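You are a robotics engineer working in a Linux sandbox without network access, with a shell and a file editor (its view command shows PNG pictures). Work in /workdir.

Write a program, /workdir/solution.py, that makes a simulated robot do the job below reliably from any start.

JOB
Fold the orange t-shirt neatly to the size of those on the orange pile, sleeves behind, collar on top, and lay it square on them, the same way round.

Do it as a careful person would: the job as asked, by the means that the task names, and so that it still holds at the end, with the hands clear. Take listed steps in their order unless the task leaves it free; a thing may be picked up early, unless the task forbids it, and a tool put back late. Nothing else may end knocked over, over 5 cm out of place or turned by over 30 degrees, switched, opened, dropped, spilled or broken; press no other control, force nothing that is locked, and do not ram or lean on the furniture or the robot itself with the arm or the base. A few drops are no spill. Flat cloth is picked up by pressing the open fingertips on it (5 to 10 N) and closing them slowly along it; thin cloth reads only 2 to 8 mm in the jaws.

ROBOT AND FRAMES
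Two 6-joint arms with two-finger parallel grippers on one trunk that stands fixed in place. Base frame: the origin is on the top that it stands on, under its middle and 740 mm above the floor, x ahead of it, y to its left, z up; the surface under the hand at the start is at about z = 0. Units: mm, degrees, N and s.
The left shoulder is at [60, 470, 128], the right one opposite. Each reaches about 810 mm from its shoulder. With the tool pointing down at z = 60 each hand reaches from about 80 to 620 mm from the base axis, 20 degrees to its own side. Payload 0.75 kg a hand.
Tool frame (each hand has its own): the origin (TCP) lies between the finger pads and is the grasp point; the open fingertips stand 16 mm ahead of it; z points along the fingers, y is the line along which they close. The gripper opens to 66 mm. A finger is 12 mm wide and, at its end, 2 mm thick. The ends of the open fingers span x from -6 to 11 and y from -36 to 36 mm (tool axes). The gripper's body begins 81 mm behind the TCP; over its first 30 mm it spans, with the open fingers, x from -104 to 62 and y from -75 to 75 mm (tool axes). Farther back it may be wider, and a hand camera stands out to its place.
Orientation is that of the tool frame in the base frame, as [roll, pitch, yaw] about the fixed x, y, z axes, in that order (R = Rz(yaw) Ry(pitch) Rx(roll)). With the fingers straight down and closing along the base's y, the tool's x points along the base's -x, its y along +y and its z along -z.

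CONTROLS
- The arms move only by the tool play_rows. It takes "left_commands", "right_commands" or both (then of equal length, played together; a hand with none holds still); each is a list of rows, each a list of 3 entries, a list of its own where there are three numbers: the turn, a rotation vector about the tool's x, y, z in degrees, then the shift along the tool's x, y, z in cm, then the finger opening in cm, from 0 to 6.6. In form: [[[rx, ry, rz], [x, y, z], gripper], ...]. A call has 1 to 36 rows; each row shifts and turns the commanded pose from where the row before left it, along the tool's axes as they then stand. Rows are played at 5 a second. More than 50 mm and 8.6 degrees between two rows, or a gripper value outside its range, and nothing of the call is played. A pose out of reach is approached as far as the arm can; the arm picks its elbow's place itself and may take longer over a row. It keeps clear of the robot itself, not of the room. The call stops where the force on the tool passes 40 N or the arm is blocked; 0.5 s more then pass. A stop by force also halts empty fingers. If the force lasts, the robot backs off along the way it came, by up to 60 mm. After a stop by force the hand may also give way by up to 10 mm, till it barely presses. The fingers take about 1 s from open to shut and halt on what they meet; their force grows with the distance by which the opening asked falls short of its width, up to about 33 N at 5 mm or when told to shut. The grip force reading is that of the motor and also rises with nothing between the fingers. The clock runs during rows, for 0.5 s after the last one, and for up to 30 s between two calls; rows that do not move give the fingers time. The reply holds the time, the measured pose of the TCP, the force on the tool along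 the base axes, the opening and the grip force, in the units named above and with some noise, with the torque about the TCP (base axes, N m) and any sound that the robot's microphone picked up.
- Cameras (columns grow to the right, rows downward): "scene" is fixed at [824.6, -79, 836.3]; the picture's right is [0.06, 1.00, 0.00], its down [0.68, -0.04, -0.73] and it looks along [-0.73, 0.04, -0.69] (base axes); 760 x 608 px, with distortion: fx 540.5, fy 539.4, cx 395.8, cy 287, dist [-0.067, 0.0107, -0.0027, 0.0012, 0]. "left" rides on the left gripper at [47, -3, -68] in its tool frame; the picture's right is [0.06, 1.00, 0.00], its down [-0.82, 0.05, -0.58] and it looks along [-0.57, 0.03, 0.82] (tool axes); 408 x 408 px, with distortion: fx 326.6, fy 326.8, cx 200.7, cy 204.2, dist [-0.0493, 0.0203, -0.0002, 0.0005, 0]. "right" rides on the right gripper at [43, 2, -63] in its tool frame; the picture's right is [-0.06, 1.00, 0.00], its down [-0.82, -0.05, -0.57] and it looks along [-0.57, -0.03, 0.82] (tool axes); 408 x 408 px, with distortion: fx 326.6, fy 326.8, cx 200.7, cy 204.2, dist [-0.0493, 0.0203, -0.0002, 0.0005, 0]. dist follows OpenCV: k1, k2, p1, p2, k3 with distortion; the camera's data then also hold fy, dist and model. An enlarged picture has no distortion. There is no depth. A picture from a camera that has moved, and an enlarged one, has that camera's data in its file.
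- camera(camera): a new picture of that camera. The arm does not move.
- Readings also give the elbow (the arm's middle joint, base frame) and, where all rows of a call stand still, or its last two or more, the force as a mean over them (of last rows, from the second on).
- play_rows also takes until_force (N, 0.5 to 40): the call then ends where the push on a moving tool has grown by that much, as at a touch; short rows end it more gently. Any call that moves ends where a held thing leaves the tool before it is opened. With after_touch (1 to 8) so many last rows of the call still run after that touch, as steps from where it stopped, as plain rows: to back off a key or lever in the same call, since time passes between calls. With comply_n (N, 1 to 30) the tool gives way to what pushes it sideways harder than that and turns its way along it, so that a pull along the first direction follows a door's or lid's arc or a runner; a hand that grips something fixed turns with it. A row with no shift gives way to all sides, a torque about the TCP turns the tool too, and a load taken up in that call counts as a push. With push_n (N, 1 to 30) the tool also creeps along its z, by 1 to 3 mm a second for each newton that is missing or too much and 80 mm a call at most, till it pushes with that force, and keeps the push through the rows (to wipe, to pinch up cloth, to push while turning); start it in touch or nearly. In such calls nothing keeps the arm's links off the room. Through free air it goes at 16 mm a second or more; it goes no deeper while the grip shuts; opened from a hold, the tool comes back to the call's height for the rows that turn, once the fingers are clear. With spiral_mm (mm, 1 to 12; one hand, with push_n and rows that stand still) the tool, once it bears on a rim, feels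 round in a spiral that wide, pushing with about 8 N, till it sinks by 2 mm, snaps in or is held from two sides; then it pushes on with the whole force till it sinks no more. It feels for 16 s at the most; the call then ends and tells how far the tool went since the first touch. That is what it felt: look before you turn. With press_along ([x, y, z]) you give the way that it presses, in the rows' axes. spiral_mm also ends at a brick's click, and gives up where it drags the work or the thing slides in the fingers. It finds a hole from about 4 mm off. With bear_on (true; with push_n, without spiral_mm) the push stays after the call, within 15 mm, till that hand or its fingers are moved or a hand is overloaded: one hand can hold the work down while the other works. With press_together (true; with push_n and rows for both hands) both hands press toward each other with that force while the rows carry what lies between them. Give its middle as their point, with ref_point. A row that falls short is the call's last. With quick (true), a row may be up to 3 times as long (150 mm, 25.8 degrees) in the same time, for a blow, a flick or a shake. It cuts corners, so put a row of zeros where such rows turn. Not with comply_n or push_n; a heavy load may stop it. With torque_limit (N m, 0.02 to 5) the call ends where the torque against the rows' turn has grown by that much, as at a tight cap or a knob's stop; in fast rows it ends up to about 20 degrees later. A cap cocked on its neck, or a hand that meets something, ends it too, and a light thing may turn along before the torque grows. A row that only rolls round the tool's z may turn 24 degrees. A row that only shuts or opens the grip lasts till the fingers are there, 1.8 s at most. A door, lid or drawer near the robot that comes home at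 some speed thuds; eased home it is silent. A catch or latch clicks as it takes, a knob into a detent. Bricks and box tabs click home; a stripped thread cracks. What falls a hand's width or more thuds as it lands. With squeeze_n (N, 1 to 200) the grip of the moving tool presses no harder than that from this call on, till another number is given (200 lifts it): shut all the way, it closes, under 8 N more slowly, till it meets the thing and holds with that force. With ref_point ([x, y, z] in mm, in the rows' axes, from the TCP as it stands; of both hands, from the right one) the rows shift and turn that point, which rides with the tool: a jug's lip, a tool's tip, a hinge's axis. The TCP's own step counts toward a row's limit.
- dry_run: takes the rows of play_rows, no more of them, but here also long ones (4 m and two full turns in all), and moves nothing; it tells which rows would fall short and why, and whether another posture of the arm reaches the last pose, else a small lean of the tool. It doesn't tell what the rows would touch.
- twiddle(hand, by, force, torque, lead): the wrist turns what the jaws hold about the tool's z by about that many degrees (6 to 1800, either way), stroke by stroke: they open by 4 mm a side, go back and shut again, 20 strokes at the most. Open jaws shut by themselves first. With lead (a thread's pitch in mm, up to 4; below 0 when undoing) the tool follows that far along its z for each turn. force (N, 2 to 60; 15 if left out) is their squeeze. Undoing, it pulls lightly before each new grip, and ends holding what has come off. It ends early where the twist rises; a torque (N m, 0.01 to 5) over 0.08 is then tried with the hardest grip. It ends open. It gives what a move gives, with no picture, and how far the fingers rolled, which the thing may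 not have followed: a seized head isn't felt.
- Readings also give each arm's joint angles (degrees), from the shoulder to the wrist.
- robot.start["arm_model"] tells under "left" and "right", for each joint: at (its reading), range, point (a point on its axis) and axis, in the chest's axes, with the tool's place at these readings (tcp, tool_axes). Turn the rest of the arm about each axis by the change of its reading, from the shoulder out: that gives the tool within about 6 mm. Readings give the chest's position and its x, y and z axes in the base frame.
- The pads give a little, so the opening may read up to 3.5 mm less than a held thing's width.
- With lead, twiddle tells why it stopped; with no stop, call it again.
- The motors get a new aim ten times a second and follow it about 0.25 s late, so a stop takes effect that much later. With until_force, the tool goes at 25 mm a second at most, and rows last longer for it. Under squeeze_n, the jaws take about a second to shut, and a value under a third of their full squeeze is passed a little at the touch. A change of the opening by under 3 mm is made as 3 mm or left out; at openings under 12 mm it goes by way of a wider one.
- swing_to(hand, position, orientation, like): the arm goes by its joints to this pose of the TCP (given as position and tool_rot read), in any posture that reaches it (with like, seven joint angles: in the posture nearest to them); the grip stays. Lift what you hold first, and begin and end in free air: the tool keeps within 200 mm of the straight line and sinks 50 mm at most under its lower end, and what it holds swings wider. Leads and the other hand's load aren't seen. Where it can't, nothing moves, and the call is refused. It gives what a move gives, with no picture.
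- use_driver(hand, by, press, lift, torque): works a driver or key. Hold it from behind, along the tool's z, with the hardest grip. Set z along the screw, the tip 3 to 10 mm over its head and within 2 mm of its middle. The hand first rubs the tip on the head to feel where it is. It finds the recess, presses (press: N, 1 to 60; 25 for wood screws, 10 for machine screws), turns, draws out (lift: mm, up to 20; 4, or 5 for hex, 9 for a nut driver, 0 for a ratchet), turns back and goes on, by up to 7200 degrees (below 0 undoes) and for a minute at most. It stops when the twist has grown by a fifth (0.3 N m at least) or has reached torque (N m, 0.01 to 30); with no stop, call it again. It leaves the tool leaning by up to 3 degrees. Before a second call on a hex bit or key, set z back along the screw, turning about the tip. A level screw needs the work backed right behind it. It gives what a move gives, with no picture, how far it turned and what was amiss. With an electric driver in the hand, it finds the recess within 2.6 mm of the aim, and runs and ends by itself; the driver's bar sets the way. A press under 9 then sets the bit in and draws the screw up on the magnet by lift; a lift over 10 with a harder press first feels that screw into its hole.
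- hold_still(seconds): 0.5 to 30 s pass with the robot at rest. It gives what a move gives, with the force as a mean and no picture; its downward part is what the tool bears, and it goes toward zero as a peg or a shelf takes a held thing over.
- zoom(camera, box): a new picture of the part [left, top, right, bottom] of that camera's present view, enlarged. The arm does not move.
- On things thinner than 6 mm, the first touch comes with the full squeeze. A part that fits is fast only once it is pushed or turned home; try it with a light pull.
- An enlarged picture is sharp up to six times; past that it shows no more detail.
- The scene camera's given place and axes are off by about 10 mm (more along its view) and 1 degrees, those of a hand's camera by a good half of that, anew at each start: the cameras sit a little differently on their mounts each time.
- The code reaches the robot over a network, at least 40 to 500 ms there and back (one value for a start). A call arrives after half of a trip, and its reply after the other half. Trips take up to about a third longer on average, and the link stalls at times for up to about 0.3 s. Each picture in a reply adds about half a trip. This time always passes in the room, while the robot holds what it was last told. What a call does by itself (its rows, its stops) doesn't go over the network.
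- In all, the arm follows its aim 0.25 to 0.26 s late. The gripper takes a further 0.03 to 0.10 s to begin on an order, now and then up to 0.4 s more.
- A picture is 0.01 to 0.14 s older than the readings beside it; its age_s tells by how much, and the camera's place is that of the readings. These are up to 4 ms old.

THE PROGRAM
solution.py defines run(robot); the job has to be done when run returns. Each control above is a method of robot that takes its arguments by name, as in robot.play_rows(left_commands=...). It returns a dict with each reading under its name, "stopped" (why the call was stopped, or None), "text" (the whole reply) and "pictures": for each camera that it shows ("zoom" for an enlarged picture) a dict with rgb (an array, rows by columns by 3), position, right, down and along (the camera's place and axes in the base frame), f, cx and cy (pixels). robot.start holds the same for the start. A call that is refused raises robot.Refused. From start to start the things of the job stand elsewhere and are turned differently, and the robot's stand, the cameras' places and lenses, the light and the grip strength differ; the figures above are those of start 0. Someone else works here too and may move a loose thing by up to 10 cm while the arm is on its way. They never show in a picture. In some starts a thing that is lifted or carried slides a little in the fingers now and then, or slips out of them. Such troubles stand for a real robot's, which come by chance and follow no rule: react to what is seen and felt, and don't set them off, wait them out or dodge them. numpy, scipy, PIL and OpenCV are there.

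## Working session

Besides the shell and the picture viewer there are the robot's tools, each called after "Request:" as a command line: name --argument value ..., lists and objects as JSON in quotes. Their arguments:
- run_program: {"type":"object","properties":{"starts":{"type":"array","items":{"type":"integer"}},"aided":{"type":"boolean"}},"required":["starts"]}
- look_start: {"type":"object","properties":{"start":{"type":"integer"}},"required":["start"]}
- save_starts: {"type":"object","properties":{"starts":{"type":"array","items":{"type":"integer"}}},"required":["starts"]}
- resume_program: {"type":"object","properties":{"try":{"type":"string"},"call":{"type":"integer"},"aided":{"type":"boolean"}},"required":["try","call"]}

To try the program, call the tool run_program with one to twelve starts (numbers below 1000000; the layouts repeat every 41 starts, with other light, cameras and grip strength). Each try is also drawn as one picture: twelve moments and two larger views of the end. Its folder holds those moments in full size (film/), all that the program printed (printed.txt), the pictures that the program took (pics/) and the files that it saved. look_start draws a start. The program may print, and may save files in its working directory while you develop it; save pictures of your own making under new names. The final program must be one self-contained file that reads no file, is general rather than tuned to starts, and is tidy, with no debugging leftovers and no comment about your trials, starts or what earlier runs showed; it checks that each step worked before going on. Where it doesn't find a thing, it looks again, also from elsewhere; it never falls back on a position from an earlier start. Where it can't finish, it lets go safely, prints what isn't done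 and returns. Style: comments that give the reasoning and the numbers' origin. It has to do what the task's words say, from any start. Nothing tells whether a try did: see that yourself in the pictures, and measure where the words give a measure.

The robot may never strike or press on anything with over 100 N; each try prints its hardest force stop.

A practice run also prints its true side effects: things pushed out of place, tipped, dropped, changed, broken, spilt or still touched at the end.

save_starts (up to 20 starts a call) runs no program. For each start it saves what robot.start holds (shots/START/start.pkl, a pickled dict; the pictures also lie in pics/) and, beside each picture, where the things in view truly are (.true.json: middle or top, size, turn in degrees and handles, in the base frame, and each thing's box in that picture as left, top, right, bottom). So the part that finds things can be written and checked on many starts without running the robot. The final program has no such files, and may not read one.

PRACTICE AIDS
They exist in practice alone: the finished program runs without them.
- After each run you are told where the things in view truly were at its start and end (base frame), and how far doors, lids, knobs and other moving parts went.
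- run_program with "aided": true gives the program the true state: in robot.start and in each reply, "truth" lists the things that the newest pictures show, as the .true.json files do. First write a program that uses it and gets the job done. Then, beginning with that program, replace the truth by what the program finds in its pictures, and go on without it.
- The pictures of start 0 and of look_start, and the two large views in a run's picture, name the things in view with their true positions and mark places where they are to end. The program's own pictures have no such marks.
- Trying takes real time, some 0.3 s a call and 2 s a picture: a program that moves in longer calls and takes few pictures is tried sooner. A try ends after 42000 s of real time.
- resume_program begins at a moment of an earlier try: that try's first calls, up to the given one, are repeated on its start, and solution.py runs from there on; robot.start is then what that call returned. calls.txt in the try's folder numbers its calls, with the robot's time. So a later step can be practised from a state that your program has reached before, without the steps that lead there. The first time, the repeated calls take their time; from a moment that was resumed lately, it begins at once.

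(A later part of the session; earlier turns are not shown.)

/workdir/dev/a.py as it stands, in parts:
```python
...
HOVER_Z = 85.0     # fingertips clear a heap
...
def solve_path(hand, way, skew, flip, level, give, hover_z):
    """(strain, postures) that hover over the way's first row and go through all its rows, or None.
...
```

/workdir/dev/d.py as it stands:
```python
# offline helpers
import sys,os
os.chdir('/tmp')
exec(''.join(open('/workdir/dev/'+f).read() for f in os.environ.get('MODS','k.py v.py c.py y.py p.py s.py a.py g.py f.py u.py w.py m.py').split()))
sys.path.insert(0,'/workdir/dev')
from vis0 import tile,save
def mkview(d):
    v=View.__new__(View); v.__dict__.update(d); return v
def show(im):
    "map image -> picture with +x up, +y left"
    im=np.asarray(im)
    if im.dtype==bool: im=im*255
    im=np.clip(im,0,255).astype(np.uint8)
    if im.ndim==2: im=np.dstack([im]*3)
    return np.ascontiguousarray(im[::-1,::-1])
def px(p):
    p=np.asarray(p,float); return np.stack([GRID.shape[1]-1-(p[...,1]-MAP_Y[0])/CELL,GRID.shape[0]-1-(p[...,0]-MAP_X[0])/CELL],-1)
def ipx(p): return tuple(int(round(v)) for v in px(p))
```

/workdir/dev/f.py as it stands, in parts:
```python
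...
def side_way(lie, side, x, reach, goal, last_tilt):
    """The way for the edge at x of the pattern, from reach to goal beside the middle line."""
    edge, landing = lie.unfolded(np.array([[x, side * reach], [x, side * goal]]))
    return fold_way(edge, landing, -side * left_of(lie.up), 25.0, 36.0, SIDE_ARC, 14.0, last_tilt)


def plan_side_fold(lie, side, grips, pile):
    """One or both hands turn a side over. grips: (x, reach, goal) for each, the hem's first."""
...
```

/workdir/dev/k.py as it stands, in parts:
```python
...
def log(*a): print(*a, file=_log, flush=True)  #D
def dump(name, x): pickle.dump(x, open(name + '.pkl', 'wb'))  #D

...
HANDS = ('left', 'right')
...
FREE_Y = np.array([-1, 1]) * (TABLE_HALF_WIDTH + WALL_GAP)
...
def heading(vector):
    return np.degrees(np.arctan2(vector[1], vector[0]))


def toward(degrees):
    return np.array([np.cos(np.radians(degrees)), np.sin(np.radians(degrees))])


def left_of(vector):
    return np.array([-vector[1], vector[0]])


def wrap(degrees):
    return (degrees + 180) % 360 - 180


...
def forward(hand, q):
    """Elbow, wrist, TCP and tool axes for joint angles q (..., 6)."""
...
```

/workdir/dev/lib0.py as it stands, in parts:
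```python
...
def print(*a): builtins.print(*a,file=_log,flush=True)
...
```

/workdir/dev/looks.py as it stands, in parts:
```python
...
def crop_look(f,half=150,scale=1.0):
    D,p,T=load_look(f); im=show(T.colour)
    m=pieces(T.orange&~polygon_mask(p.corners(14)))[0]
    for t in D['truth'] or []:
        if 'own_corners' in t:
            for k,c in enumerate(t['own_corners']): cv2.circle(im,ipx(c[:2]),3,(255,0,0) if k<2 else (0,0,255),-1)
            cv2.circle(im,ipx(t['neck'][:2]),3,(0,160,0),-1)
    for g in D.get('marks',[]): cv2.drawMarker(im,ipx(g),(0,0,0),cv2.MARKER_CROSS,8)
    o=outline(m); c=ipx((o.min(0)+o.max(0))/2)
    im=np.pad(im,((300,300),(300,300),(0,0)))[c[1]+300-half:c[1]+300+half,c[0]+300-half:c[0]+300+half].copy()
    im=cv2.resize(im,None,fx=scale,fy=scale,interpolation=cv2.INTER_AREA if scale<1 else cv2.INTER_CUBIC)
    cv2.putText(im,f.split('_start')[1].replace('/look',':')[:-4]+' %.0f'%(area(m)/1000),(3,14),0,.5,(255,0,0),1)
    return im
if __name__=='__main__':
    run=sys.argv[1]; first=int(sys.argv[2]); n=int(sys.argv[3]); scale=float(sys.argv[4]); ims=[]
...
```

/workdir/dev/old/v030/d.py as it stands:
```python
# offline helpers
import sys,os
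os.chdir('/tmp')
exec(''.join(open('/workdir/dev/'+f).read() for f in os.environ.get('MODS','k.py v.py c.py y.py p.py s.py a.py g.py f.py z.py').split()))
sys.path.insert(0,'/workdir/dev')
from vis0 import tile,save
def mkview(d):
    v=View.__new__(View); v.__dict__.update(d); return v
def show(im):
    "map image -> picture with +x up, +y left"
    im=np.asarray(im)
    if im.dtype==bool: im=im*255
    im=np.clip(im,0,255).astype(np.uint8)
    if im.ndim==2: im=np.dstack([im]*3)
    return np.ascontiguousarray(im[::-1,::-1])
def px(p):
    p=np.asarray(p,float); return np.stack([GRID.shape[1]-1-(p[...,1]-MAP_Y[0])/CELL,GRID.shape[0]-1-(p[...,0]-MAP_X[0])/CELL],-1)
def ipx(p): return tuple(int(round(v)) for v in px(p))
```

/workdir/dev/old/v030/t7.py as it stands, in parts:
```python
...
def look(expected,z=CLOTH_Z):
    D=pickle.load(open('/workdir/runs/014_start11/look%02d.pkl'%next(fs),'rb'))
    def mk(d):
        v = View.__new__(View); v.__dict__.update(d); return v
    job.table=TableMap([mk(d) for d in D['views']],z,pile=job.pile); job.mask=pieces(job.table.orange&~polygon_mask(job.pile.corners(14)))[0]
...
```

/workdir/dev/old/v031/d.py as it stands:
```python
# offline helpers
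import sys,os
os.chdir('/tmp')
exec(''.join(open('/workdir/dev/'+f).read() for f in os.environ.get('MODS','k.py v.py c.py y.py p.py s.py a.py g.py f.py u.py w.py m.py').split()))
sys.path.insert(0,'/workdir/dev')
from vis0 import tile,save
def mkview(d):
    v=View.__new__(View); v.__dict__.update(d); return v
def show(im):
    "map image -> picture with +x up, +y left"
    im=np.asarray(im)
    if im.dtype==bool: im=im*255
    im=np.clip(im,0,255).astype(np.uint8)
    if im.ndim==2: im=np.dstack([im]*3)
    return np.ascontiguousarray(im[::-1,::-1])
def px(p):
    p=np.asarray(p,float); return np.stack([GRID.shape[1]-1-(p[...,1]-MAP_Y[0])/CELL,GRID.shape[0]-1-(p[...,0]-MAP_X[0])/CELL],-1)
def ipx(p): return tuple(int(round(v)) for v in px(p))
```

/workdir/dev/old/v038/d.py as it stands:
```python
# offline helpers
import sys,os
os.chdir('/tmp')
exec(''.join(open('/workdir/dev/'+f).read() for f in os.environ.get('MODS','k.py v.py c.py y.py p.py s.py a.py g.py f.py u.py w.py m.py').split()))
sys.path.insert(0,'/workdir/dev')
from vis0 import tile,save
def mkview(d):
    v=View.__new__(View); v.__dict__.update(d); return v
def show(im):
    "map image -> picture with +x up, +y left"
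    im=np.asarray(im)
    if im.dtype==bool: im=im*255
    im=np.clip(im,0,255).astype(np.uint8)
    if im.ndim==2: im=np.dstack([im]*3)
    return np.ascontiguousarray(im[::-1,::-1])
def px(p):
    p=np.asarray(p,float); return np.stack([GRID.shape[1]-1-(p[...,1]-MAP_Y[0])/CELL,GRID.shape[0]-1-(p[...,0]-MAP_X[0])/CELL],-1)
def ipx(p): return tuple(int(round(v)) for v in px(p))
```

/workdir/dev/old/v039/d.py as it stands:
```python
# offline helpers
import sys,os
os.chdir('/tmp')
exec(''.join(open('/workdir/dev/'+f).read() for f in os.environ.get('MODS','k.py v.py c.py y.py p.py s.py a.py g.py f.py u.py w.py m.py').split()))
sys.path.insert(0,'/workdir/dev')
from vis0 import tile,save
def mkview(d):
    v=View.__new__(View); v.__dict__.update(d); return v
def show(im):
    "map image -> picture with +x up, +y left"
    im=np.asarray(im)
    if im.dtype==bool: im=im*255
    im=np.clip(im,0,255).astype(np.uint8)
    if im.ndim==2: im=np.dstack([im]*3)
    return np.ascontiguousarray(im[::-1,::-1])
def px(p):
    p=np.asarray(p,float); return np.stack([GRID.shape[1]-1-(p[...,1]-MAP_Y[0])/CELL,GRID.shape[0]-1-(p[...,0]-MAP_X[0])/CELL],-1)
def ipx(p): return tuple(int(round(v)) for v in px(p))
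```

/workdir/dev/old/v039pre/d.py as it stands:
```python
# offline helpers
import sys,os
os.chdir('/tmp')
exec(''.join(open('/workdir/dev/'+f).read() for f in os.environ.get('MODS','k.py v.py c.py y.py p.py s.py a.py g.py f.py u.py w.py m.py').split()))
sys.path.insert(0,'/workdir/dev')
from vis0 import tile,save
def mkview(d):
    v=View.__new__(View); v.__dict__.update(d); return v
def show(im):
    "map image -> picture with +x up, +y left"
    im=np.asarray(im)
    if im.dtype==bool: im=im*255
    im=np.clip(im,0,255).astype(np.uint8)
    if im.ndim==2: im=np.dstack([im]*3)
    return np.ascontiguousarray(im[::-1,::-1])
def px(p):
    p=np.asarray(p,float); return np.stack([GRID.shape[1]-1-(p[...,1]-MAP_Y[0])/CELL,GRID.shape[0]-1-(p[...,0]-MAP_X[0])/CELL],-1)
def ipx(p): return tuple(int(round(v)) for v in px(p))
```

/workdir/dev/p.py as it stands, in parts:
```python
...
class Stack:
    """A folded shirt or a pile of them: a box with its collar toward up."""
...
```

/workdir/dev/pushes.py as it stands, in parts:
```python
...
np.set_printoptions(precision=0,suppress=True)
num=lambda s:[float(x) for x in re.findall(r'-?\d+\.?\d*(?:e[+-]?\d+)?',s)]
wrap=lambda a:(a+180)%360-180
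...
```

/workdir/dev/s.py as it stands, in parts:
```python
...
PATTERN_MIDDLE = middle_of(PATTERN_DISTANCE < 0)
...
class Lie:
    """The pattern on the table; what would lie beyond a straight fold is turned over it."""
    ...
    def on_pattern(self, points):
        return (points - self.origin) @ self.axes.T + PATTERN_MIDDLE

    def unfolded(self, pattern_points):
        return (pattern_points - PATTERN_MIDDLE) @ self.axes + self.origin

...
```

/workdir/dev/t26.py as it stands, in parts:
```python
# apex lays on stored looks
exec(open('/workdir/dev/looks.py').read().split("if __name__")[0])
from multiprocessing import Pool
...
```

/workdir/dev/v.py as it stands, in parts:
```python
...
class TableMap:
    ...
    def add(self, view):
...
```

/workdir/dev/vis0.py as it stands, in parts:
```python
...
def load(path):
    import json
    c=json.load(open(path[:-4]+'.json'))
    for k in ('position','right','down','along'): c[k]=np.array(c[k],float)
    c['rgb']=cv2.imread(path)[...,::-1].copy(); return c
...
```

View /tmp/a.png

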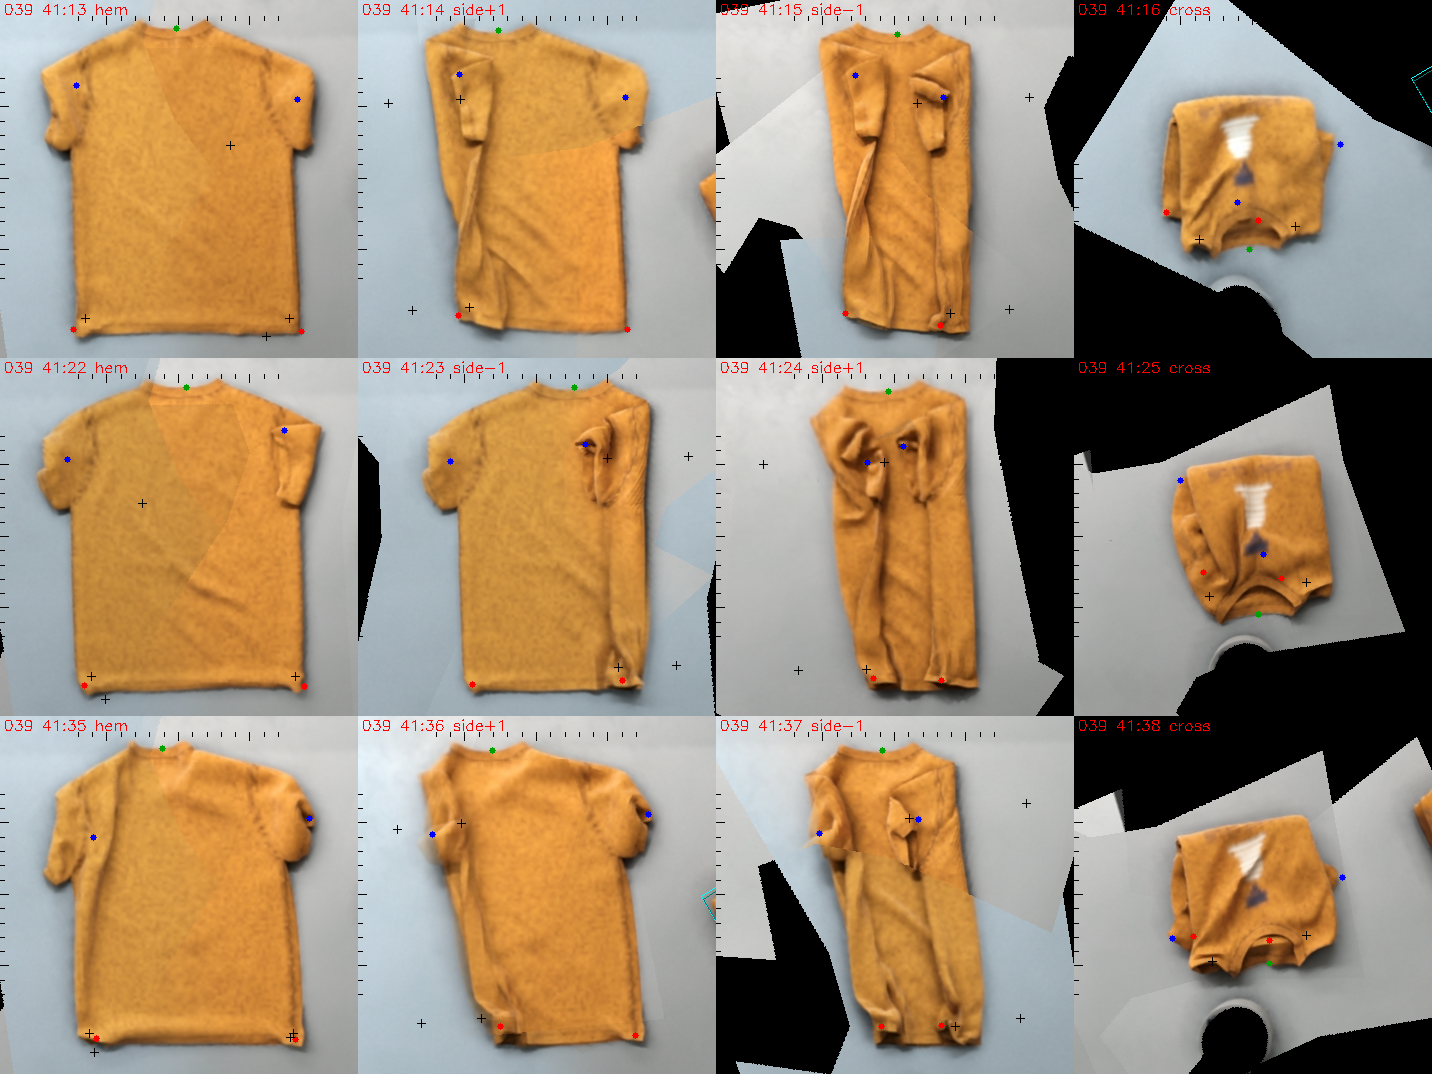

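```bash
cd /workdir/dev; OMP_NUM_THREADS=1 python big.py 1.6 250 4 039_start47:13,14,15,16,22,23,24,25,30,31,32,33,40,41,42,43; for s in 41 42 43 44 45 46 47 48 49 55 63 71; do grep -hE "calibrated" ../runs/039_start$s/log.txt | sed 's/array//g; s/, /,/g; s/ \+/ /g' | cut -c1-170; done
```

```text
calibrated 5954 0.43835653503515337 {'left': ([ 0.5, 0.1,-0.2, 0.4, 1.9,-2.4,-0.1, 0.3, 0.2,-6.4,-2.6,-1.7]),'right': ([ 0. ,-0.4, 0.1, 1.5,-0.8,-0.6, 0.5, 0.3, 0.1, 5.1,
calibrated 5133 0.8748138650226951 {'left': ([ 2.4,-0.3,-0. ,-3. , 3.1, 2.9, 0.3,-0.2,-0.2, 6.8,-6.1, 6. ]),'right': ([ 0.5,-0. ,-0.6, 2. ,-2.5,-3.1, 1.1,-0.2,-0.3, 2.4, 
calibrated 4388 0.4820731317764505 {'left': ([ 0.6,-0.1,-0.2,-1. , 2.5, 1.5, 1. ,-0.4,-0.1,-1.4,-5.8, 6.9]),'right': ([ 0.2,-0.2, 0.3,-0.2, 0.3, 1.1, 0.2, 0.2, 0.1, 4.5,-
calibrated 5938 0.48235682111601164 {'left': ([ 0.6, 0.4,-0.2, 0.3, 3.1, 0.8, 0.2,-0.1, 0.1,-6.5,-2. ,-3.6]),'right': ([ 0.8, 0.3,-0.1,-0.9, 0.6, 0.4, 0.6,-0.4,-0.3,-0.5,
calibrated 4618 0.47225550071861455 {'left': ([-0.2, 0.2,-0.1,-0.4,-1.3,-3.4,-0.7,-0.1,-0.2,-3.3,-3.8, 8.7]),'right': ([ 0.1, 0.2, 0.1,-1.7, 0.2,-1.8, 0. , 0. ,-0.1, 1.1,
calibrated 4873 0.7511747573709342 {'left': ([ 0.2,-0.1,-0. ,-1.3,-0.9,-1.5, 0.4, 0.1,-0.1, 5.8, 6.4,-3.5]),'right': ([ 0.9, 0.1,-0.1,-3.3, 0.4, 0.4, 0.2, 0.6, 0.5,-2.2,-
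calibrated 4752 0.4824926758856538 {'left': ([-2.3, 0.7,-1.5, 3.7,-1.3,-1.3, 0.6,-0.1,-0.1, 0.1,-3.1, 2. ]),'right': ([-1.5,-0.7, 0.1, 1.5, 1.8, 0.2, 0.6, 0.1, 0.1,-0.3, 
calibrated 5641 0.5528356168490599 {'left': ([ 0.2,-0. ,-0.1, 1.2,-1.8, 0.4, 0.1, 0.5, 0.3, 5. , 7.4,-9.9]),'right': ([-0.7,-0.6, 0.1, 3.4,-3.8, 2.3,-0.3, 0.4, 0.3, 2.6,-
calibrated 4134 0.6242565211379405 {'left': ([ 0.3,-0.4, 0.1,-1.8,-1.5, 0.6, 0. , 0.4, 0.4,-7.3,-2.5,-2.4]),'right': ([ 0.4, 0.2,-0.2,-2.6, 0.8,-2. ,-0.4, 0. ,-0.1, 2.6, 
calibrated 4534 0.6501904365215694 {'left': ([-1.1, 0.4,-0.1, 3.5, 2.6,-0. ,-0.2,-0.1, 0.1,-7.3,-2.2,-9.9]),'right': ([-1.6,-0. , 0.1, 5.4, 1.6,-0.2, 0.4, 0.3, 0.3,-1.9,-
calibrated 4201 0.6710571278828344 {'left': ([-0. , 0.4,-0.5,-0.5,-0.3,-3. ,-0.5, 0.3, 0.1, 2.1,-0.9, 5.3]),'right': ([ 0.4, 0.2, 0.2, -2. , -0.2, 1.8, 0.2, -0.5, -0. ,-1
calibrated 5313 0.479180647164952 {'left': ([-0.5, 0.1, 0.2, 0.9,-1.1,-0.9, 0.6,-0.3,-0.3, 3.2,-8.4,-7.5]),'right': ([ -0.6, 0.3, -0.2, 1. , 1. , 4. , 0.3, 0.7, 0.5, 5. ,
```

View /tmp/a.png

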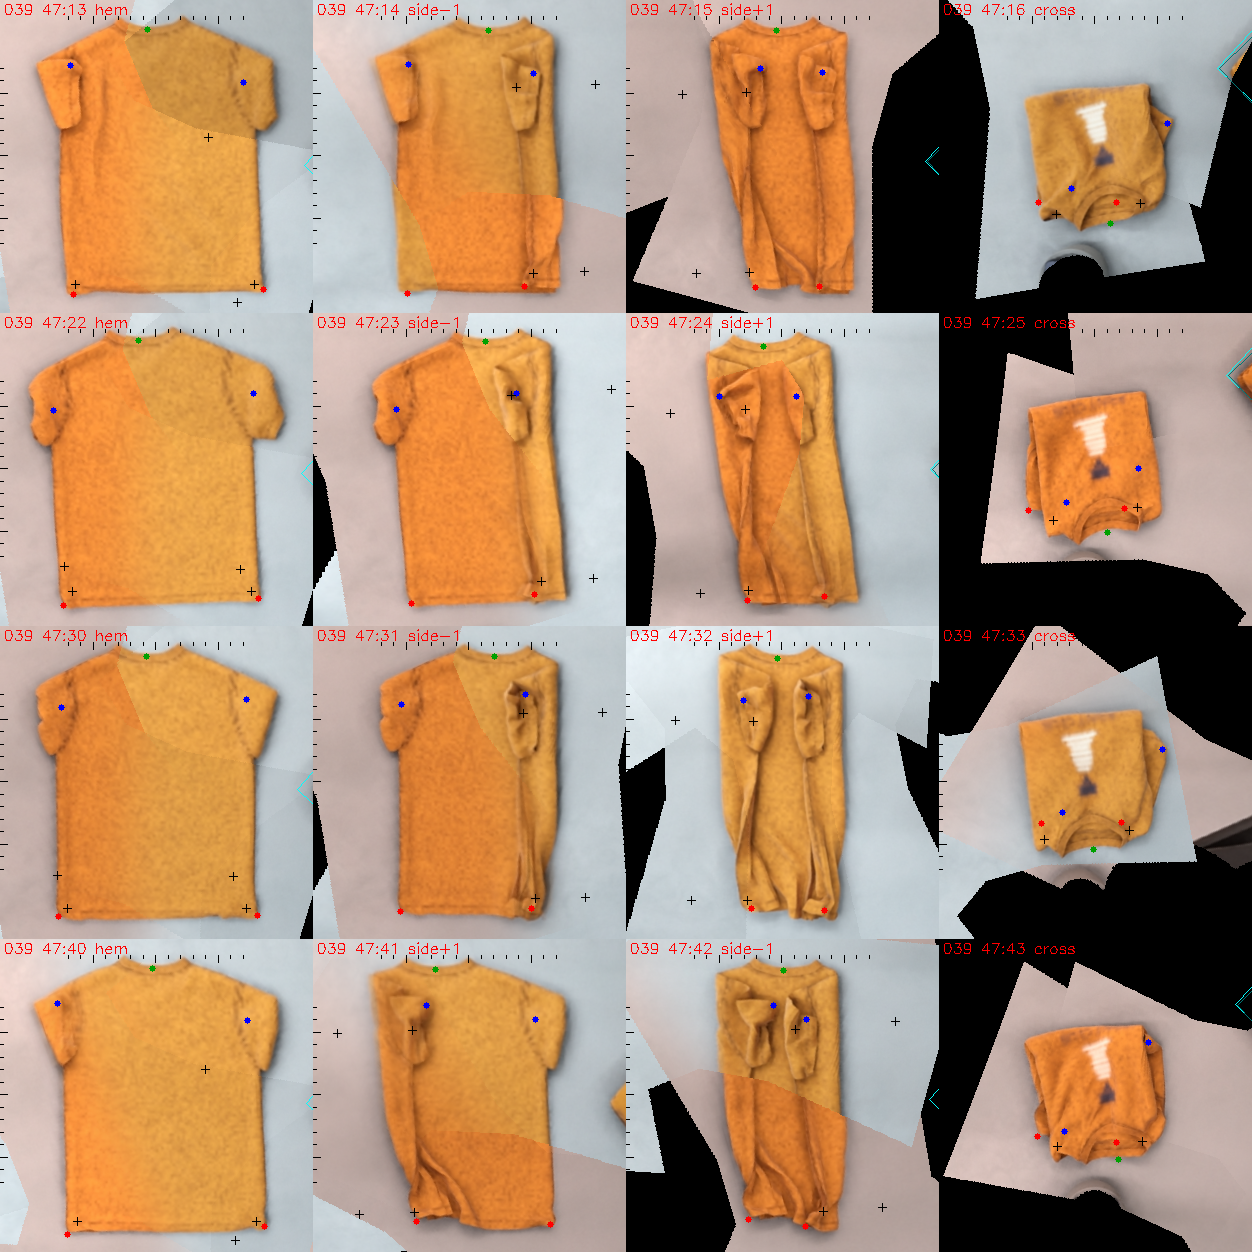

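```bash
cd /workdir/dev; OMP_NUM_THREADS=1 python big.py 1.6 250 4 039_start44:6,7,8,9 039_start46:10,11,12,13 039_start45:13,14,15,16 039_start48:18,19,20,21; for s in 41 47 48 44 45 46 43; do echo == $s; grep -hE "^CARRY side" ../runs/039_start$s/log.txt | sed 's/array//g; s/, /,/g; s/ \+/ /g' | cut -c1-190; done
```

```text
== 41
CARRY side+1 0.71 {'right': (([ 150.3, 147.4, 0. ,-177.2]),([ 154.2, 68.4, 14. ,-177.2])),'left': (([ 439.9, 181.8, 0. ,-177.2]),([ 444.9, 80.6, 14. ,-177.2]))}
CARRY side-1 0.74 {'left': (([ 146.9,-143.4, 0. , 3.2]),([142.2,-60.6, 14. , 3.2])),'right': (([ 445. ,-171.6, 0. , 3.2]),([436.1,-15. , 14. , 3.2]))}
CARRY side-1 0.73 {'left': (([ 158.2,-145.2, 0. , 1.5]),([156.2,-64.1, 14. , 1.5])),'right': (([ 450.8,-161.8, 0. , 1.5]),([447.9,-48.6, 14. , 1.5]))}
CARRY side+1 0.73 {'right': (([ 147.4, 145.9, 0. ,-179.1]),([ 148.8, 50.8, 14. ,-179.1])),'left': (([ 435.6, 195.3, 0. ,-179.1]),([ 438.2, 26. , 14. ,-179.1]))}
CARRY side+1 0.70 {'right': (([ 155.4, 151.6, 0. ,-175.1]),([ 162.6, 67.8, 14. ,-175.1])),'left': (([ 427.6, 185.1, 0. ,-175.1]),([ 435.2, 96.2, 14. ,-175.1]))}
CARRY side-1 0.83 {'left': (([ 157.6,-150.9, 0. , 7.1]),([146.2,-60.1, 14. , 7.1])),'right': (([ 458. ,-159.6, 0. , 7.1]),([437.4, 4.5, 14. , 7.1]))}
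== 47
CARRY side-1 0.73 {'left': (([ 164.6,-147.5, 0. , 2.4]),([161.1,-67.2, 14. , 2.4])),'right': (([ 463.6,-165.8, 0. , 2.4]),([458.2,-39.7, 14. , 2.4]))}
CARRY side+1 0.73 {'right': (([ 159.1, 142.3, 0. ,-178.8]),([ 161. , 57. , 14. ,-178.8])),'left': (([ 445.7, 165.6, 0. ,-178.8]),([ 448. , 61.8, 14. ,-178.8]))}
CARRY side-1 0.75 {'left': (([ 159.1,-148. , 0. , 3.3]),([154.3,-65.6, 14. , 3.3])),'right': (([ 462.4,-177.3, 0. , 3.3]),([453. ,-17.4, 14. , 3.3]))}
CARRY side+1 0.71 {'right': (([ 139.4, 143.5, 0. ,-176.4]),([ 144.2, 66.4, 14. ,-176.4])),'left': (([ 427. , 191.5, 0. ,-176.4]),([ 434.5, 70.3, 14. ,-176.4]))}
CARRY side-1 0.73 {'left': (([ 158. ,-149.2, 0. , 0.9]),([156.8,-69. , 14. , 0.9])),'right': (([ 453.4,-175.8, 0. , 0.9]),([451.5,-49.6, 14. , 0.9]))}
CARRY side+1 0.73 {'right': (([ 155.2, 145.9, 0. ,-180.1]),([ 155. , 57.5, 14. ,-180.1])),'left': (([ 442.3, 171.3, 0. ,-180.1]),([ 442. , 46.5, 14. ,-180.1]))}
CARRY side+1 0.73 {'right': (([ 155.7, 153.4, 0. ,-178. ]),([ 158.9, 65.4, 14. ,-178. ])),'left': (([ 446.7, 187.8, 0. ,-178. ]),([ 451. , 67.7, 14. ,-178. ]))}
CARRY side-1 0.76 {'left': (([ 165.3,-149.8, 0. , 4.1]),([158.5,-54.6, 14. , 4.1])),'right': (([ 461.4,-169.9, 0. , 4.1]),([450.1, -9.8, 14. , 4.1]))}
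== 48
CARRY side-1 0.64 {'left': (([ 167.9,-147. , 0. , 1.5]),([165.9,-71.4, 14. , 1.5])),'right': (([ 456. ,-189.7, 0. , 1.5]),([452. ,-31.8, 14. , 1.5]))}
CARRY side+1 0.54 {'right': (([ 146.1, 139.5, 0. ,-176.4]),([ 152.2, 41.7, 14. ,-176.4])),'left': (([ 435.6, 188.6, 0. ,-176.4]),([ 444.6, 44.8, 14. ,-176.4]))}
== 44
CARRY side-1 0.73 {'left': (([ 156.4,-151.3, 0. , 1.5]),([154.1,-62. , 14. , 1.5])),'right': (([ 453.3,-181.6, 0. , 1.5]),([449.5,-32.4, 14. , 1.5]))}
CARRY side+1 0.73 {'right': (([ 143.4, 149.9, 0. ,-180. ]),([ 143.4, 79.1, 14. ,-180. ])),'left': (([ 437.4, 205.7, 0. ,-180. ]),([ 437.4, 39. , 14. ,-180. ]))}
== 45
CARRY side+1 0.73 {'right': (([ 160.8, 149.7, 0. ,-179.4]),([ 161.8, 63.2, 14. ,-179.4])),'left': (([ 445.3, 195.9, 0. ,-179.4]),([ 447. , 38.9, 14. ,-179.4]))}
CARRY side-1 0.73 {'left': (([ 148.3,-145. , 0. , 1.2]),([146.5,-58.9, 14. , 1.2])),'right': (([ 441.9,-169.9, 0. , 1.2]),([439.1,-37.8, 14. , 1.2]))}
== 46
CARRY side-1 0.65 {'left': (([ 134.6,-138. , 0. , -1.7]),([136.9,-59.2, 14. , -1.7])),'right': (([ 415.7,-173.1, 0. , -1.7]),([419. ,-57.7, 14. , -1.7]))}
CARRY side+1 0.73 {'right': (([ 133.6, 151.5, 0. ,-181.5]),([ 131.4, 66. , 14. ,-181.5])),'left': (([ 419.7, 189. , 0. ,-181.5]),([ 415.6, 31. , 14. ,-181.5]))}
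== 43
CARRY side+1 0.71 {'right': (([ 155.7, 150.7, 0. ,-175.7]),([ 162.5, 59.7, 14. ,-175.7])),'left': (([ 434. , 183.7, 0. ,-175.7]),([ 441.5, 83.9, 14. ,-175.7]))}
CARRY side-1 0.76 {'left': (([ 153.3,-147.4, 0. , 5.6]),([143.5,-47.5, 14. , 5.6])),'right': (([ 457.3,-173.8, 0. , 5.6]),([438.6, 17.3, 14. , 5.6]))}
```

View /tmp/a.png

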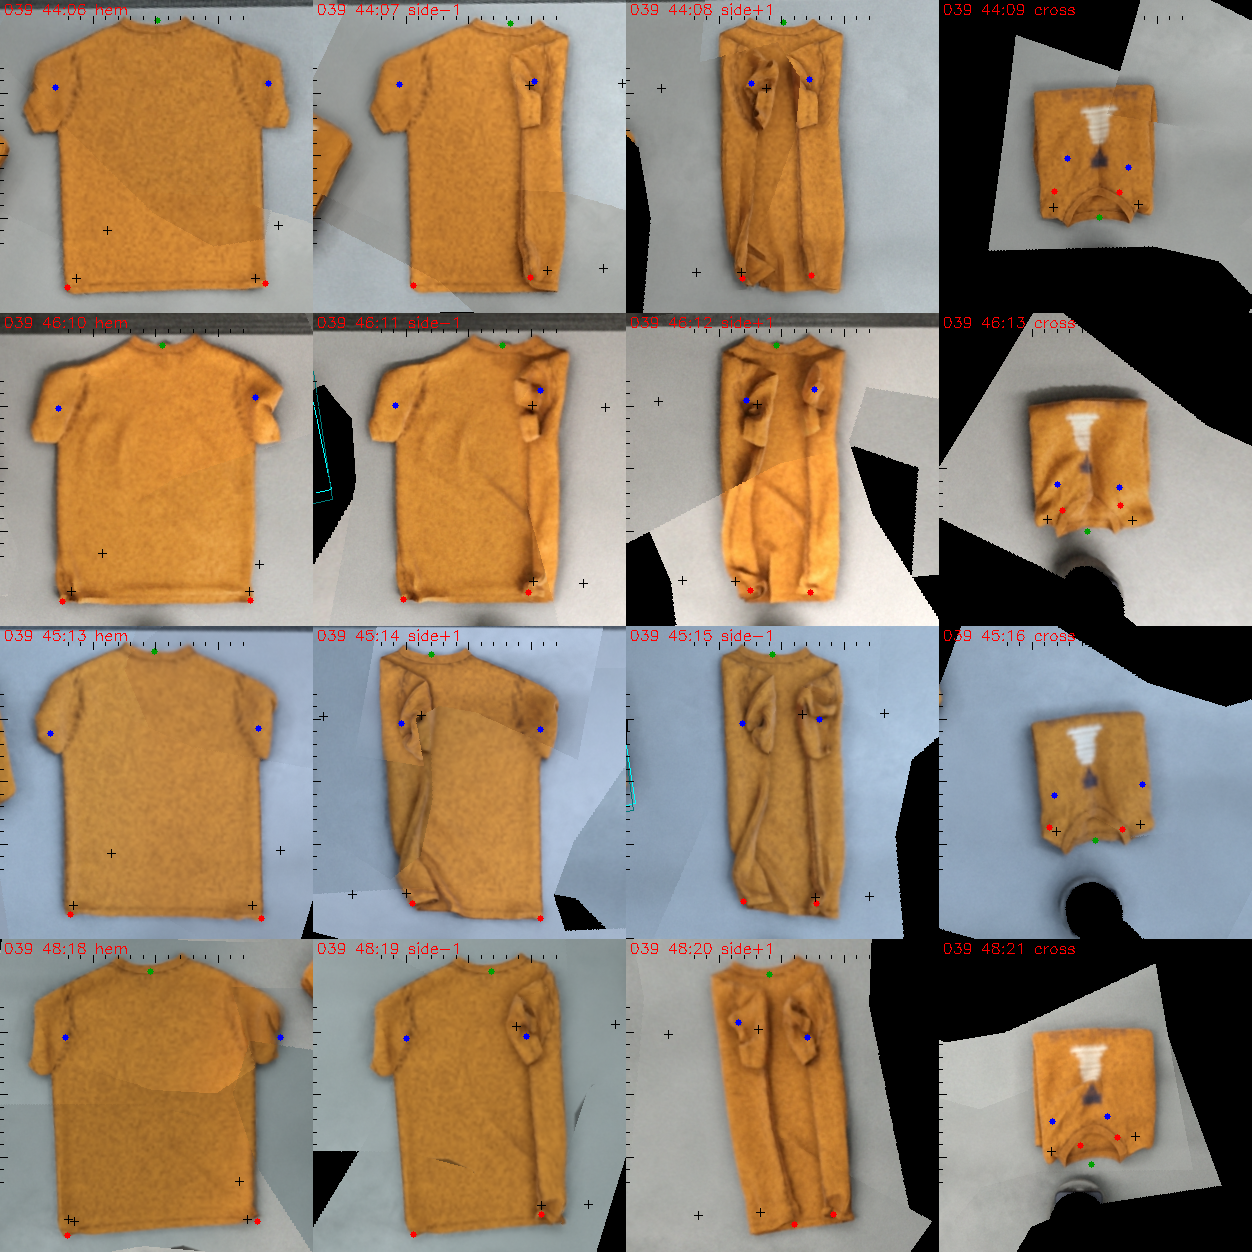

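```bash
cd /workdir/dev; export OMP_NUM_THREADS=1; cat > t28.py <<'EOF'
exec(open('/workdir/dev/d.py').read())
pile=Stack(np.array([330.,-420]),toward(180.),184,226,42.)
def desc(h,q):
    a=forward(h,q)[3]; return 'ridge %4.0f lean %2.0f toward %4.0f'%(wrap(2*heading(left_of(a[:2,1])))/2,np.degrees(np.arccos(-a[2,2])),heading(a[:2,2]))
for hem in (122,100,85):
  for y0 in (10,0,-10,-20,-30):
    lie=Lie(hem+PATTERN_MIDDLE[0],y0,0)
    c=plan_side_fold(lie,1,[(26,157,44),(318,195,20)],pile)
    print(hem,y0,c and ('%.2f'%c.strain,c.ways['right'][0,:2].round(),desc('right',c.paths['right'][1]),desc('right',c.paths['right'][-1]),'| sleeve',desc('left',c.paths['left'][1])))
    way=side_way(lie,1,26,157,44,-45.)
    out=[]
    for sk in (0,15,25,35,45,60,-15,-25,-35,-45,-60):
        r=[x for x in (solve_path('right',way,sk,f,False,180.,HOVER_Z) for f in (1,-1)) if x]
        if r: b=min(r,key=lambda x:x[0]); out.append('%d:%.0f'%(sk,np.degrees(np.arccos(-forward('right',b[1][1])[3][2,2]))))
    print('     ',out)
EOF
python t28.py
```

```text
122 10 ('0.82', array([148., 159.]), 'ridge   45 lean 20 toward   45', 'ridge   45 lean 45 toward  135', '| sleeve', 'ridge    0 lean  0 toward  -23')
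      ['45:20', '60:15', '-35:30', '-45:25', '-60:20']
122 0 ('0.73', array([148., 149.]), 'ridge   45 lean 15 toward   45', 'ridge   45 lean 45 toward  135', '| sleeve', 'ridge    0 lean  0 toward -173')
      ['35:20', '45:15', '60:15', '-35:25', '-45:20', '-60:15']
122 -10 ('0.54', array([148., 139.]), 'ridge   25 lean 15 toward   25', 'ridge   25 lean 45 toward  115', '| sleeve', 'ridge    0 lean  0 toward  -37')
      ['25:15', '35:15', '45:15', '60:10', '-25:25', '-35:20', '-45:15', '-60:15']
122 -20 ('0.49', array([148., 129.]), 'ridge   25 lean 10 toward   25', 'ridge   25 lean 45 toward  115', '| sleeve', 'ridge    0 lean  0 toward  -44')
      ['25:10', '35:10', '45:10', '60:10', '-25:15', '-35:15', '-45:10', '-60:10']
122 -30 ('0.49', array([148., 119.]), 'ridge   25 lean 10 toward   25', 'ridge   25 lean 45 toward  115', '| sleeve', 'ridge    0 lean  0 toward  -35')
      ['15:10', '25:10', '35:5', '45:5', '60:5', '-25:10', '-35:10', '-60:5']
100 10 ('0.98', array([126., 159.]), 'ridge  -45 lean 20 toward  135', 'ridge  -45 lean 31 toward   87', '| sleeve', 'ridge    0 lean  0 toward  -43')
      ['60:15', '-35:25', '-45:20']
100 0 ('0.98', array([126., 149.]), 'ridge  -25 lean 30 toward  155', 'ridge  -25 lean 32 toward   84', '| sleeve', 'ridge    0 lean  0 toward  -44')
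      ['60:15', '-25:30', '-35:20', '-45:20', '-60:15']
100 -10 ('0.67', array([126., 139.]), 'ridge   45 lean 10 toward   45', 'ridge   45 lean 45 toward  135', '| sleeve', 'ridge    0 lean  0 toward  144')
      ['45:10', '60:10', '-25:20', '-35:15', '-45:15', '-60:10']
100 -20 ('0.64', array([126., 129.]), 'ridge  -25 lean 15 toward  155', 'ridge  -25 lean 32 toward   84', '| sleeve', 'ridge    0 lean  0 toward  -35')
      ['35:10', '45:10', '60:10', '-25:15', '-35:10', '-45:10', '-60:10']
100 -30 ('0.44', array([126., 119.]), 'ridge   25 lean  5 toward   25', 'ridge   25 lean 45 toward  115', '| sleeve', 'ridge    0 lean  0 toward  -31')
      ['25:5', '35:5', '45:5', '60:5', '-35:5', '-45:5']
85 10 ('1.11', array([111., 159.]), 'ridge  -45 lean 20 toward  135', 'ridge  -45 lean 45 toward   99', '| sleeve', 'ridge    0 lean  0 toward  -36')
      ['-35:25', '-45:20']
85 0 ('1.00', array([111., 149.]), 'ridge  -45 lean 15 toward  135', 'ridge  -45 lean 30 toward  103', '| sleeve', 'ridge    0 lean  0 toward  135')
      ['60:15', '-45:15']
85 -10 ('1.58', array([403., 177.]), 'ridge   45 lean 45 toward   45', 'ridge   45 lean 50 toward  128', '| sleeve', 'ridge    0 lean  0 toward  171')
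      ['60:10']
85 -20 ('0.66', array([111., 129.]), 'ridge   45 lean 10 toward   45', 'ridge   45 lean 45 toward  135', '| sleeve', 'ridge    0 lean  0 toward  136')
      ['45:10', '60:10', '-45:10']
85 -30 ('0.63', array([111., 119.]), 'ridge   45 lean  5 toward   45', 'ridge   45 lean 45 toward  135', '| sleeve', 'ridge    0 lean  0 toward  143')
      ['35:5', '45:5', '60:5']
```

```bash
cd /workdir/dev; export OMP_NUM_THREADS=1; cat > t29.py <<'EOF'
# side folds: skew used and outcome at the hem
exec(open('/workdir/dev/looks.py').read().split("if __name__")[0])
import re
from multiprocessing import Pool
num=lambda s:[float(x) for x in re.findall(r'-?\d+\.?\d*',s)]
def one(d):
    L=open(d+'/log.txt').read().split('\n'); out=[]; seen=set()
    for i,l in enumerate(L):
        if l.startswith('  flat?'): seen=set()
        if not l.startswith('  grips'): continue
        w=num(L[i-1]); side=int(w[0]); g=num(l)+(num(L[i+1]) if not L[i+1].startswith('CARRY') else [])
        g=np.array(g).reshape(-1,3); first=not seen
        if side in seen: continue
        seen.add(side)
        j=next(k for k in range(i,len(L)) if L[k].startswith('LOOK')); n=int(L[j].split()[1])
        cl=next(L[k] for k in range(i,len(L)) if L[k].startswith('CARRY'))
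        if len(g)<2 or not('left' in cl and 'right' in cl): continue
        nx=next((L[k] for k in range(j,len(L)) if L[k].startswith('  side')),None)
        if nx is None: continue
        D=pickle.load(open(d+'/look%02d.pkl'%n,'rb')); FREE_Y[:]=D.get('free',[-620,620])
        p=Stack(**{k:D['pile'][k] for k in ('centre','up','width','length','top')})
        lie=Lie(0,0,w[4]); lie=Lie(*(np.array(w[2:4])-lie.unfolded(np.zeros(2))),w[4])
        c=plan_side_fold(lie,side,[tuple(x) for x in g],p)
        if not c: continue
        h=min(HANDS,key=lambda h:c.ways[h][0,0]); a=forward(h,c.paths[h][1])[3]
        skew=side*wrap(2*(heading(left_of(a[:2,1]))-w[4]))/2
        o=np.array(num(nx.split('over')[1])); w2=num(nx)
        lie2=Lie(0,0,w2[4]); lie2=Lie(*(np.array(w2[2:4])-lie2.unfolded(np.zeros(2))),w2[4])
        t=[t for t in D['truth'] or [] if 'own_corners' in t]
        cy=np.nan
        if t: cy=(side*lie2.on_pattern(np.array(t[0]['own_corners'])[:2,:2])[:,1]).max() if first else np.sort(side*lie2.on_pattern(np.array(t[0]['own_corners'])[:2,:2])[:,1])[-1]
        pin=next(L[k] for k in range(i,len(L)) if L[k].startswith('pinched') or L[k].startswith('LOOK'))
        out.append((side,round(skew),d[-11:].replace('_start',':'),n,int(first),h[0],c.ways[h][0,:2].round().tolist(),round(o[:3].mean()),round(o[3:8].mean()),round(o[-8:].mean()),round(float(cy)),round(g[0,2]),D['edge']))
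    return out
R=sum(Pool(2).map(one,[d for r in sys.argv[1:] for d in sorted(glob.glob(f'/workdir/runs/{r}_*'))],1),[])
pickle.dump(R,open('/tmp/sides.pkl','wb'))
import collections
G=collections.defaultdict(list)
for r in R: G[r[0],r[1],r[5]].append(r)
for k in sorted(G):
    v=np.array([[r[7],r[8],r[9],r[10],r[10]-r[11]] for r in G[k]],float); print(k,len(v),'over hem/mid/sleeve, corner y, corner-goal: mean',v.mean(0),'sd',v.std(0))
    print('    ',' '.join('%s/%d(%d,%d)'%(r[2][-6:].replace('t',''),r[3],r[7],r[10]) for r in G[k]))
EOF
python t29.py 034 038 039
```

```text
Traceback (most recent call last):
  File "/workdir/dev/t29.py", line 35, in <module>
    R=sum(Pool(2).map(one,[d for r in sys.argv[1:] for d in sorted(glob.glob(f'/workdir/runs/{r}_*'))],1),[])
TypeError: can only concatenate list (not "NoneType") to list
```

```bash
cd /workdir/dev; export OMP_NUM_THREADS=1; sed -n 28,36p t29.py | cut -c1-100; ls -d ../runs/034_* | head -20; free -m
```

```text
        lie2=Lie(0,0,w2[4]); lie2=Lie(*(np.array(w2[2:4])-lie2.unfolded(np.zeros(2))),w2[4])
        t=[t for t in D['truth'] or [] if 'own_corners' in t]
        cy=np.nan
        if t: cy=(side*lie2.on_pattern(np.array(t[0]['own_corners'])[:2,:2])[:,1]).max() if first el
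        pin=next(L[k] for k in range(i,len(L)) if L[k].startswith('pinched') or L[k].startswith('LOO
        out.append((side,round(skew),d[-11:].replace('_start',':'),n,int(first),h[0],c.ways[h][0,:2]
    return out
R=sum(Pool(2).map(one,[d for r in sys.argv[1:] for d in sorted(glob.glob(f'/workdir/runs/{r}_*'))],1
pickle.dump(R,open('/tmp/sides.pkl','wb'))
../runs/034_start10
../runs/034_start13
../runs/034_start15
../runs/034_start16
../runs/034_start18
../runs/034_start19
../runs/034_start21
../runs/034_start25
../runs/034_start3
../runs/034_start4
../runs/034_start6
../runs/034_start7
               total        used        free      shared  buff/cache   available
Mem:            3984         361        3419          13         445        3623
Swap:              0           0           0
```

```bash
cd /workdir/dev; export OMP_NUM_THREADS=1; sed -i "s/        j=next(k for k in range(i,len(L)) if L\[k\].startswith('LOOK')); n=int(L\[j\].split()\[1\])/        if not L[i+1].startswith('CARRY') and not L[i+2].startswith('CARRY'): continue\n        j=next(k for k in range(i,len(L)) if L[k].startswith('LOOK')); n=int(L[j].split()[1])/" t29.py; python t29.py 034 038 039
```

```text
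(-1, -45, 'l') 2 over hem/mid/sleeve, corner y, corner-goal: mean [-13.5 -15.   14.   57.   25.5] sd [ 3.5  2.   2.  14.   5.5]
     039:49/14(-10,43) 039:71/32(-17,71)
(-1, -25, 'l') 2 over hem/mid/sleeve, corner y, corner-goal: mean [20.5 22.  19.5 88.  37.5] sd [20.5 28.  24.5 28.  19.5]
     039:63/17(0,60) 039:71/14(41,116)
(-1, 25, 'l') 1 over hem/mid/sleeve, corner y, corner-goal: mean [ 2.  4. 13. 59. 12.] sd [0. 0. 0. 0. 0.]
     039:48/19(2,59)
(-1, 45, 'l') 45 over hem/mid/sleeve, corner y, corner-goal: mean [-4.1 -1.1  2.3 42.7  6.2] sd [12.3  9.9  6.3 14.9 11.1]
     034:10/8(0,28) 034:13/14(7,49) 034:15/10(10,38) 034:16/10(-16,31) 034:18/8(-4,42) 034:19/26(-8,11) 034:21/8(5,44) 034:25/14(-11,14) /034:3/8(-12,14) /034:4/12(16,32) /034:6/11(-27,43) /034:6/21(-14,61) /034:7/15(-21,39) /034:7/25(-4,38) 038:23/13(-3,21) 038:26/19(-16,39) 038:26/29(-23,34) 038:28/8(11,61) 038:29/7(-5,27) 038:31/23(-2,61) 038:32/39(9,68) 038:33/14(-1,36) 038:33/23(-12,39) 038:33/33(8,35) 038:34/15(-16,35) 038:36/12(-5,58) 038:36/18(-10,37) 038:38/21(-32,59) 038:39/19(-12,41) 039:41/15(1,52) 039:41/23(-1,65) 039:41/37(4,36) 039:42/13(23,67) 039:42/24(11,51) 039:43/18(11,29) 039:44/7(-14,33) 039:45/15(8,66) 039:46/11(3,55) 039:47/14(6,42) 039:47/23(2,46) 039:47/31(-22,52) 039:47/42(-9,23) 039:55/16(-16,42) 039:55/44(13,65) 039:63/29(-15,62)
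(1, -45, 'r') 2 over hem/mid/sleeve, corner y, corner-goal: mean [ 1.5  5.   6.  50.   8.5] sd [4.5 1.  6.  3.  2.5]
     039:55/28(-3,47) 039:55/43(6,53)
(1, -25, 'r') 2 over hem/mid/sleeve, corner y, corner-goal: mean [ 28.   28.   57.5 104.5  61.5] sd [39.  38.  67.5 50.5 51.5]
     039:71/13(-11,54) 039:71/30(67,155)
(1, 25, 'r') 4 over hem/mid/sleeve, corner y, corner-goal: mean [-16.2 -11.    8.5  29.2  -7.5] sd [12.7 10.8  5.7 19.4 13.1]
     /034:6/12(-30,28) 038:36/11(-25,38) 038:38/22(3,52) 039:48/20(-13,-1)
(1, 45, 'r') 40 over hem/mid/sleeve, corner y, corner-goal: mean [-19.  -12.6   5.5  47.3   9.4] sd [ 9.6  8.5  6.7 18.7 15. ]
     034:10/9(-6,16) 034:13/13(-13,7) 034:15/9(-13,17) 034:16/11(-14,56) 034:18/7(-13,9) 034:19/25(-36,36) 034:21/7(-15,18) 034:25/13(-22,50) /034:3/9(-6,58) /034:4/11(-15,48) /034:6/22(-17,32) /034:7/14(-33,40) /034:7/24(-24,58) 038:23/12(13,70) 038:26/18(-23,64) 038:26/28(-10,50) 038:28/7(-18,64) 038:29/8(-18,12) 038:31/24(-35,32) 038:32/38(-16,36) 038:33/15(-24,56) 038:33/24(-25,45) 038:33/32(-7,43) 038:34/14(-34,42) 038:36/19(-21,71) 038:39/20(-32,48) 039:41/14(-17,76) 039:41/24(-25,45) 039:41/36(-29,43) 039:42/12(-26,44) 039:42/25(-8,62) 039:43/17(-27,54) 039:44/8(-10,77) 039:45/14(-30,46) 039:46/12(-14,38) 039:47/15(-23,58) 039:47/24(-14,76) 039:47/32(-17,60) 039:47/41(-22,64) 039:63/30(-22,70)
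```

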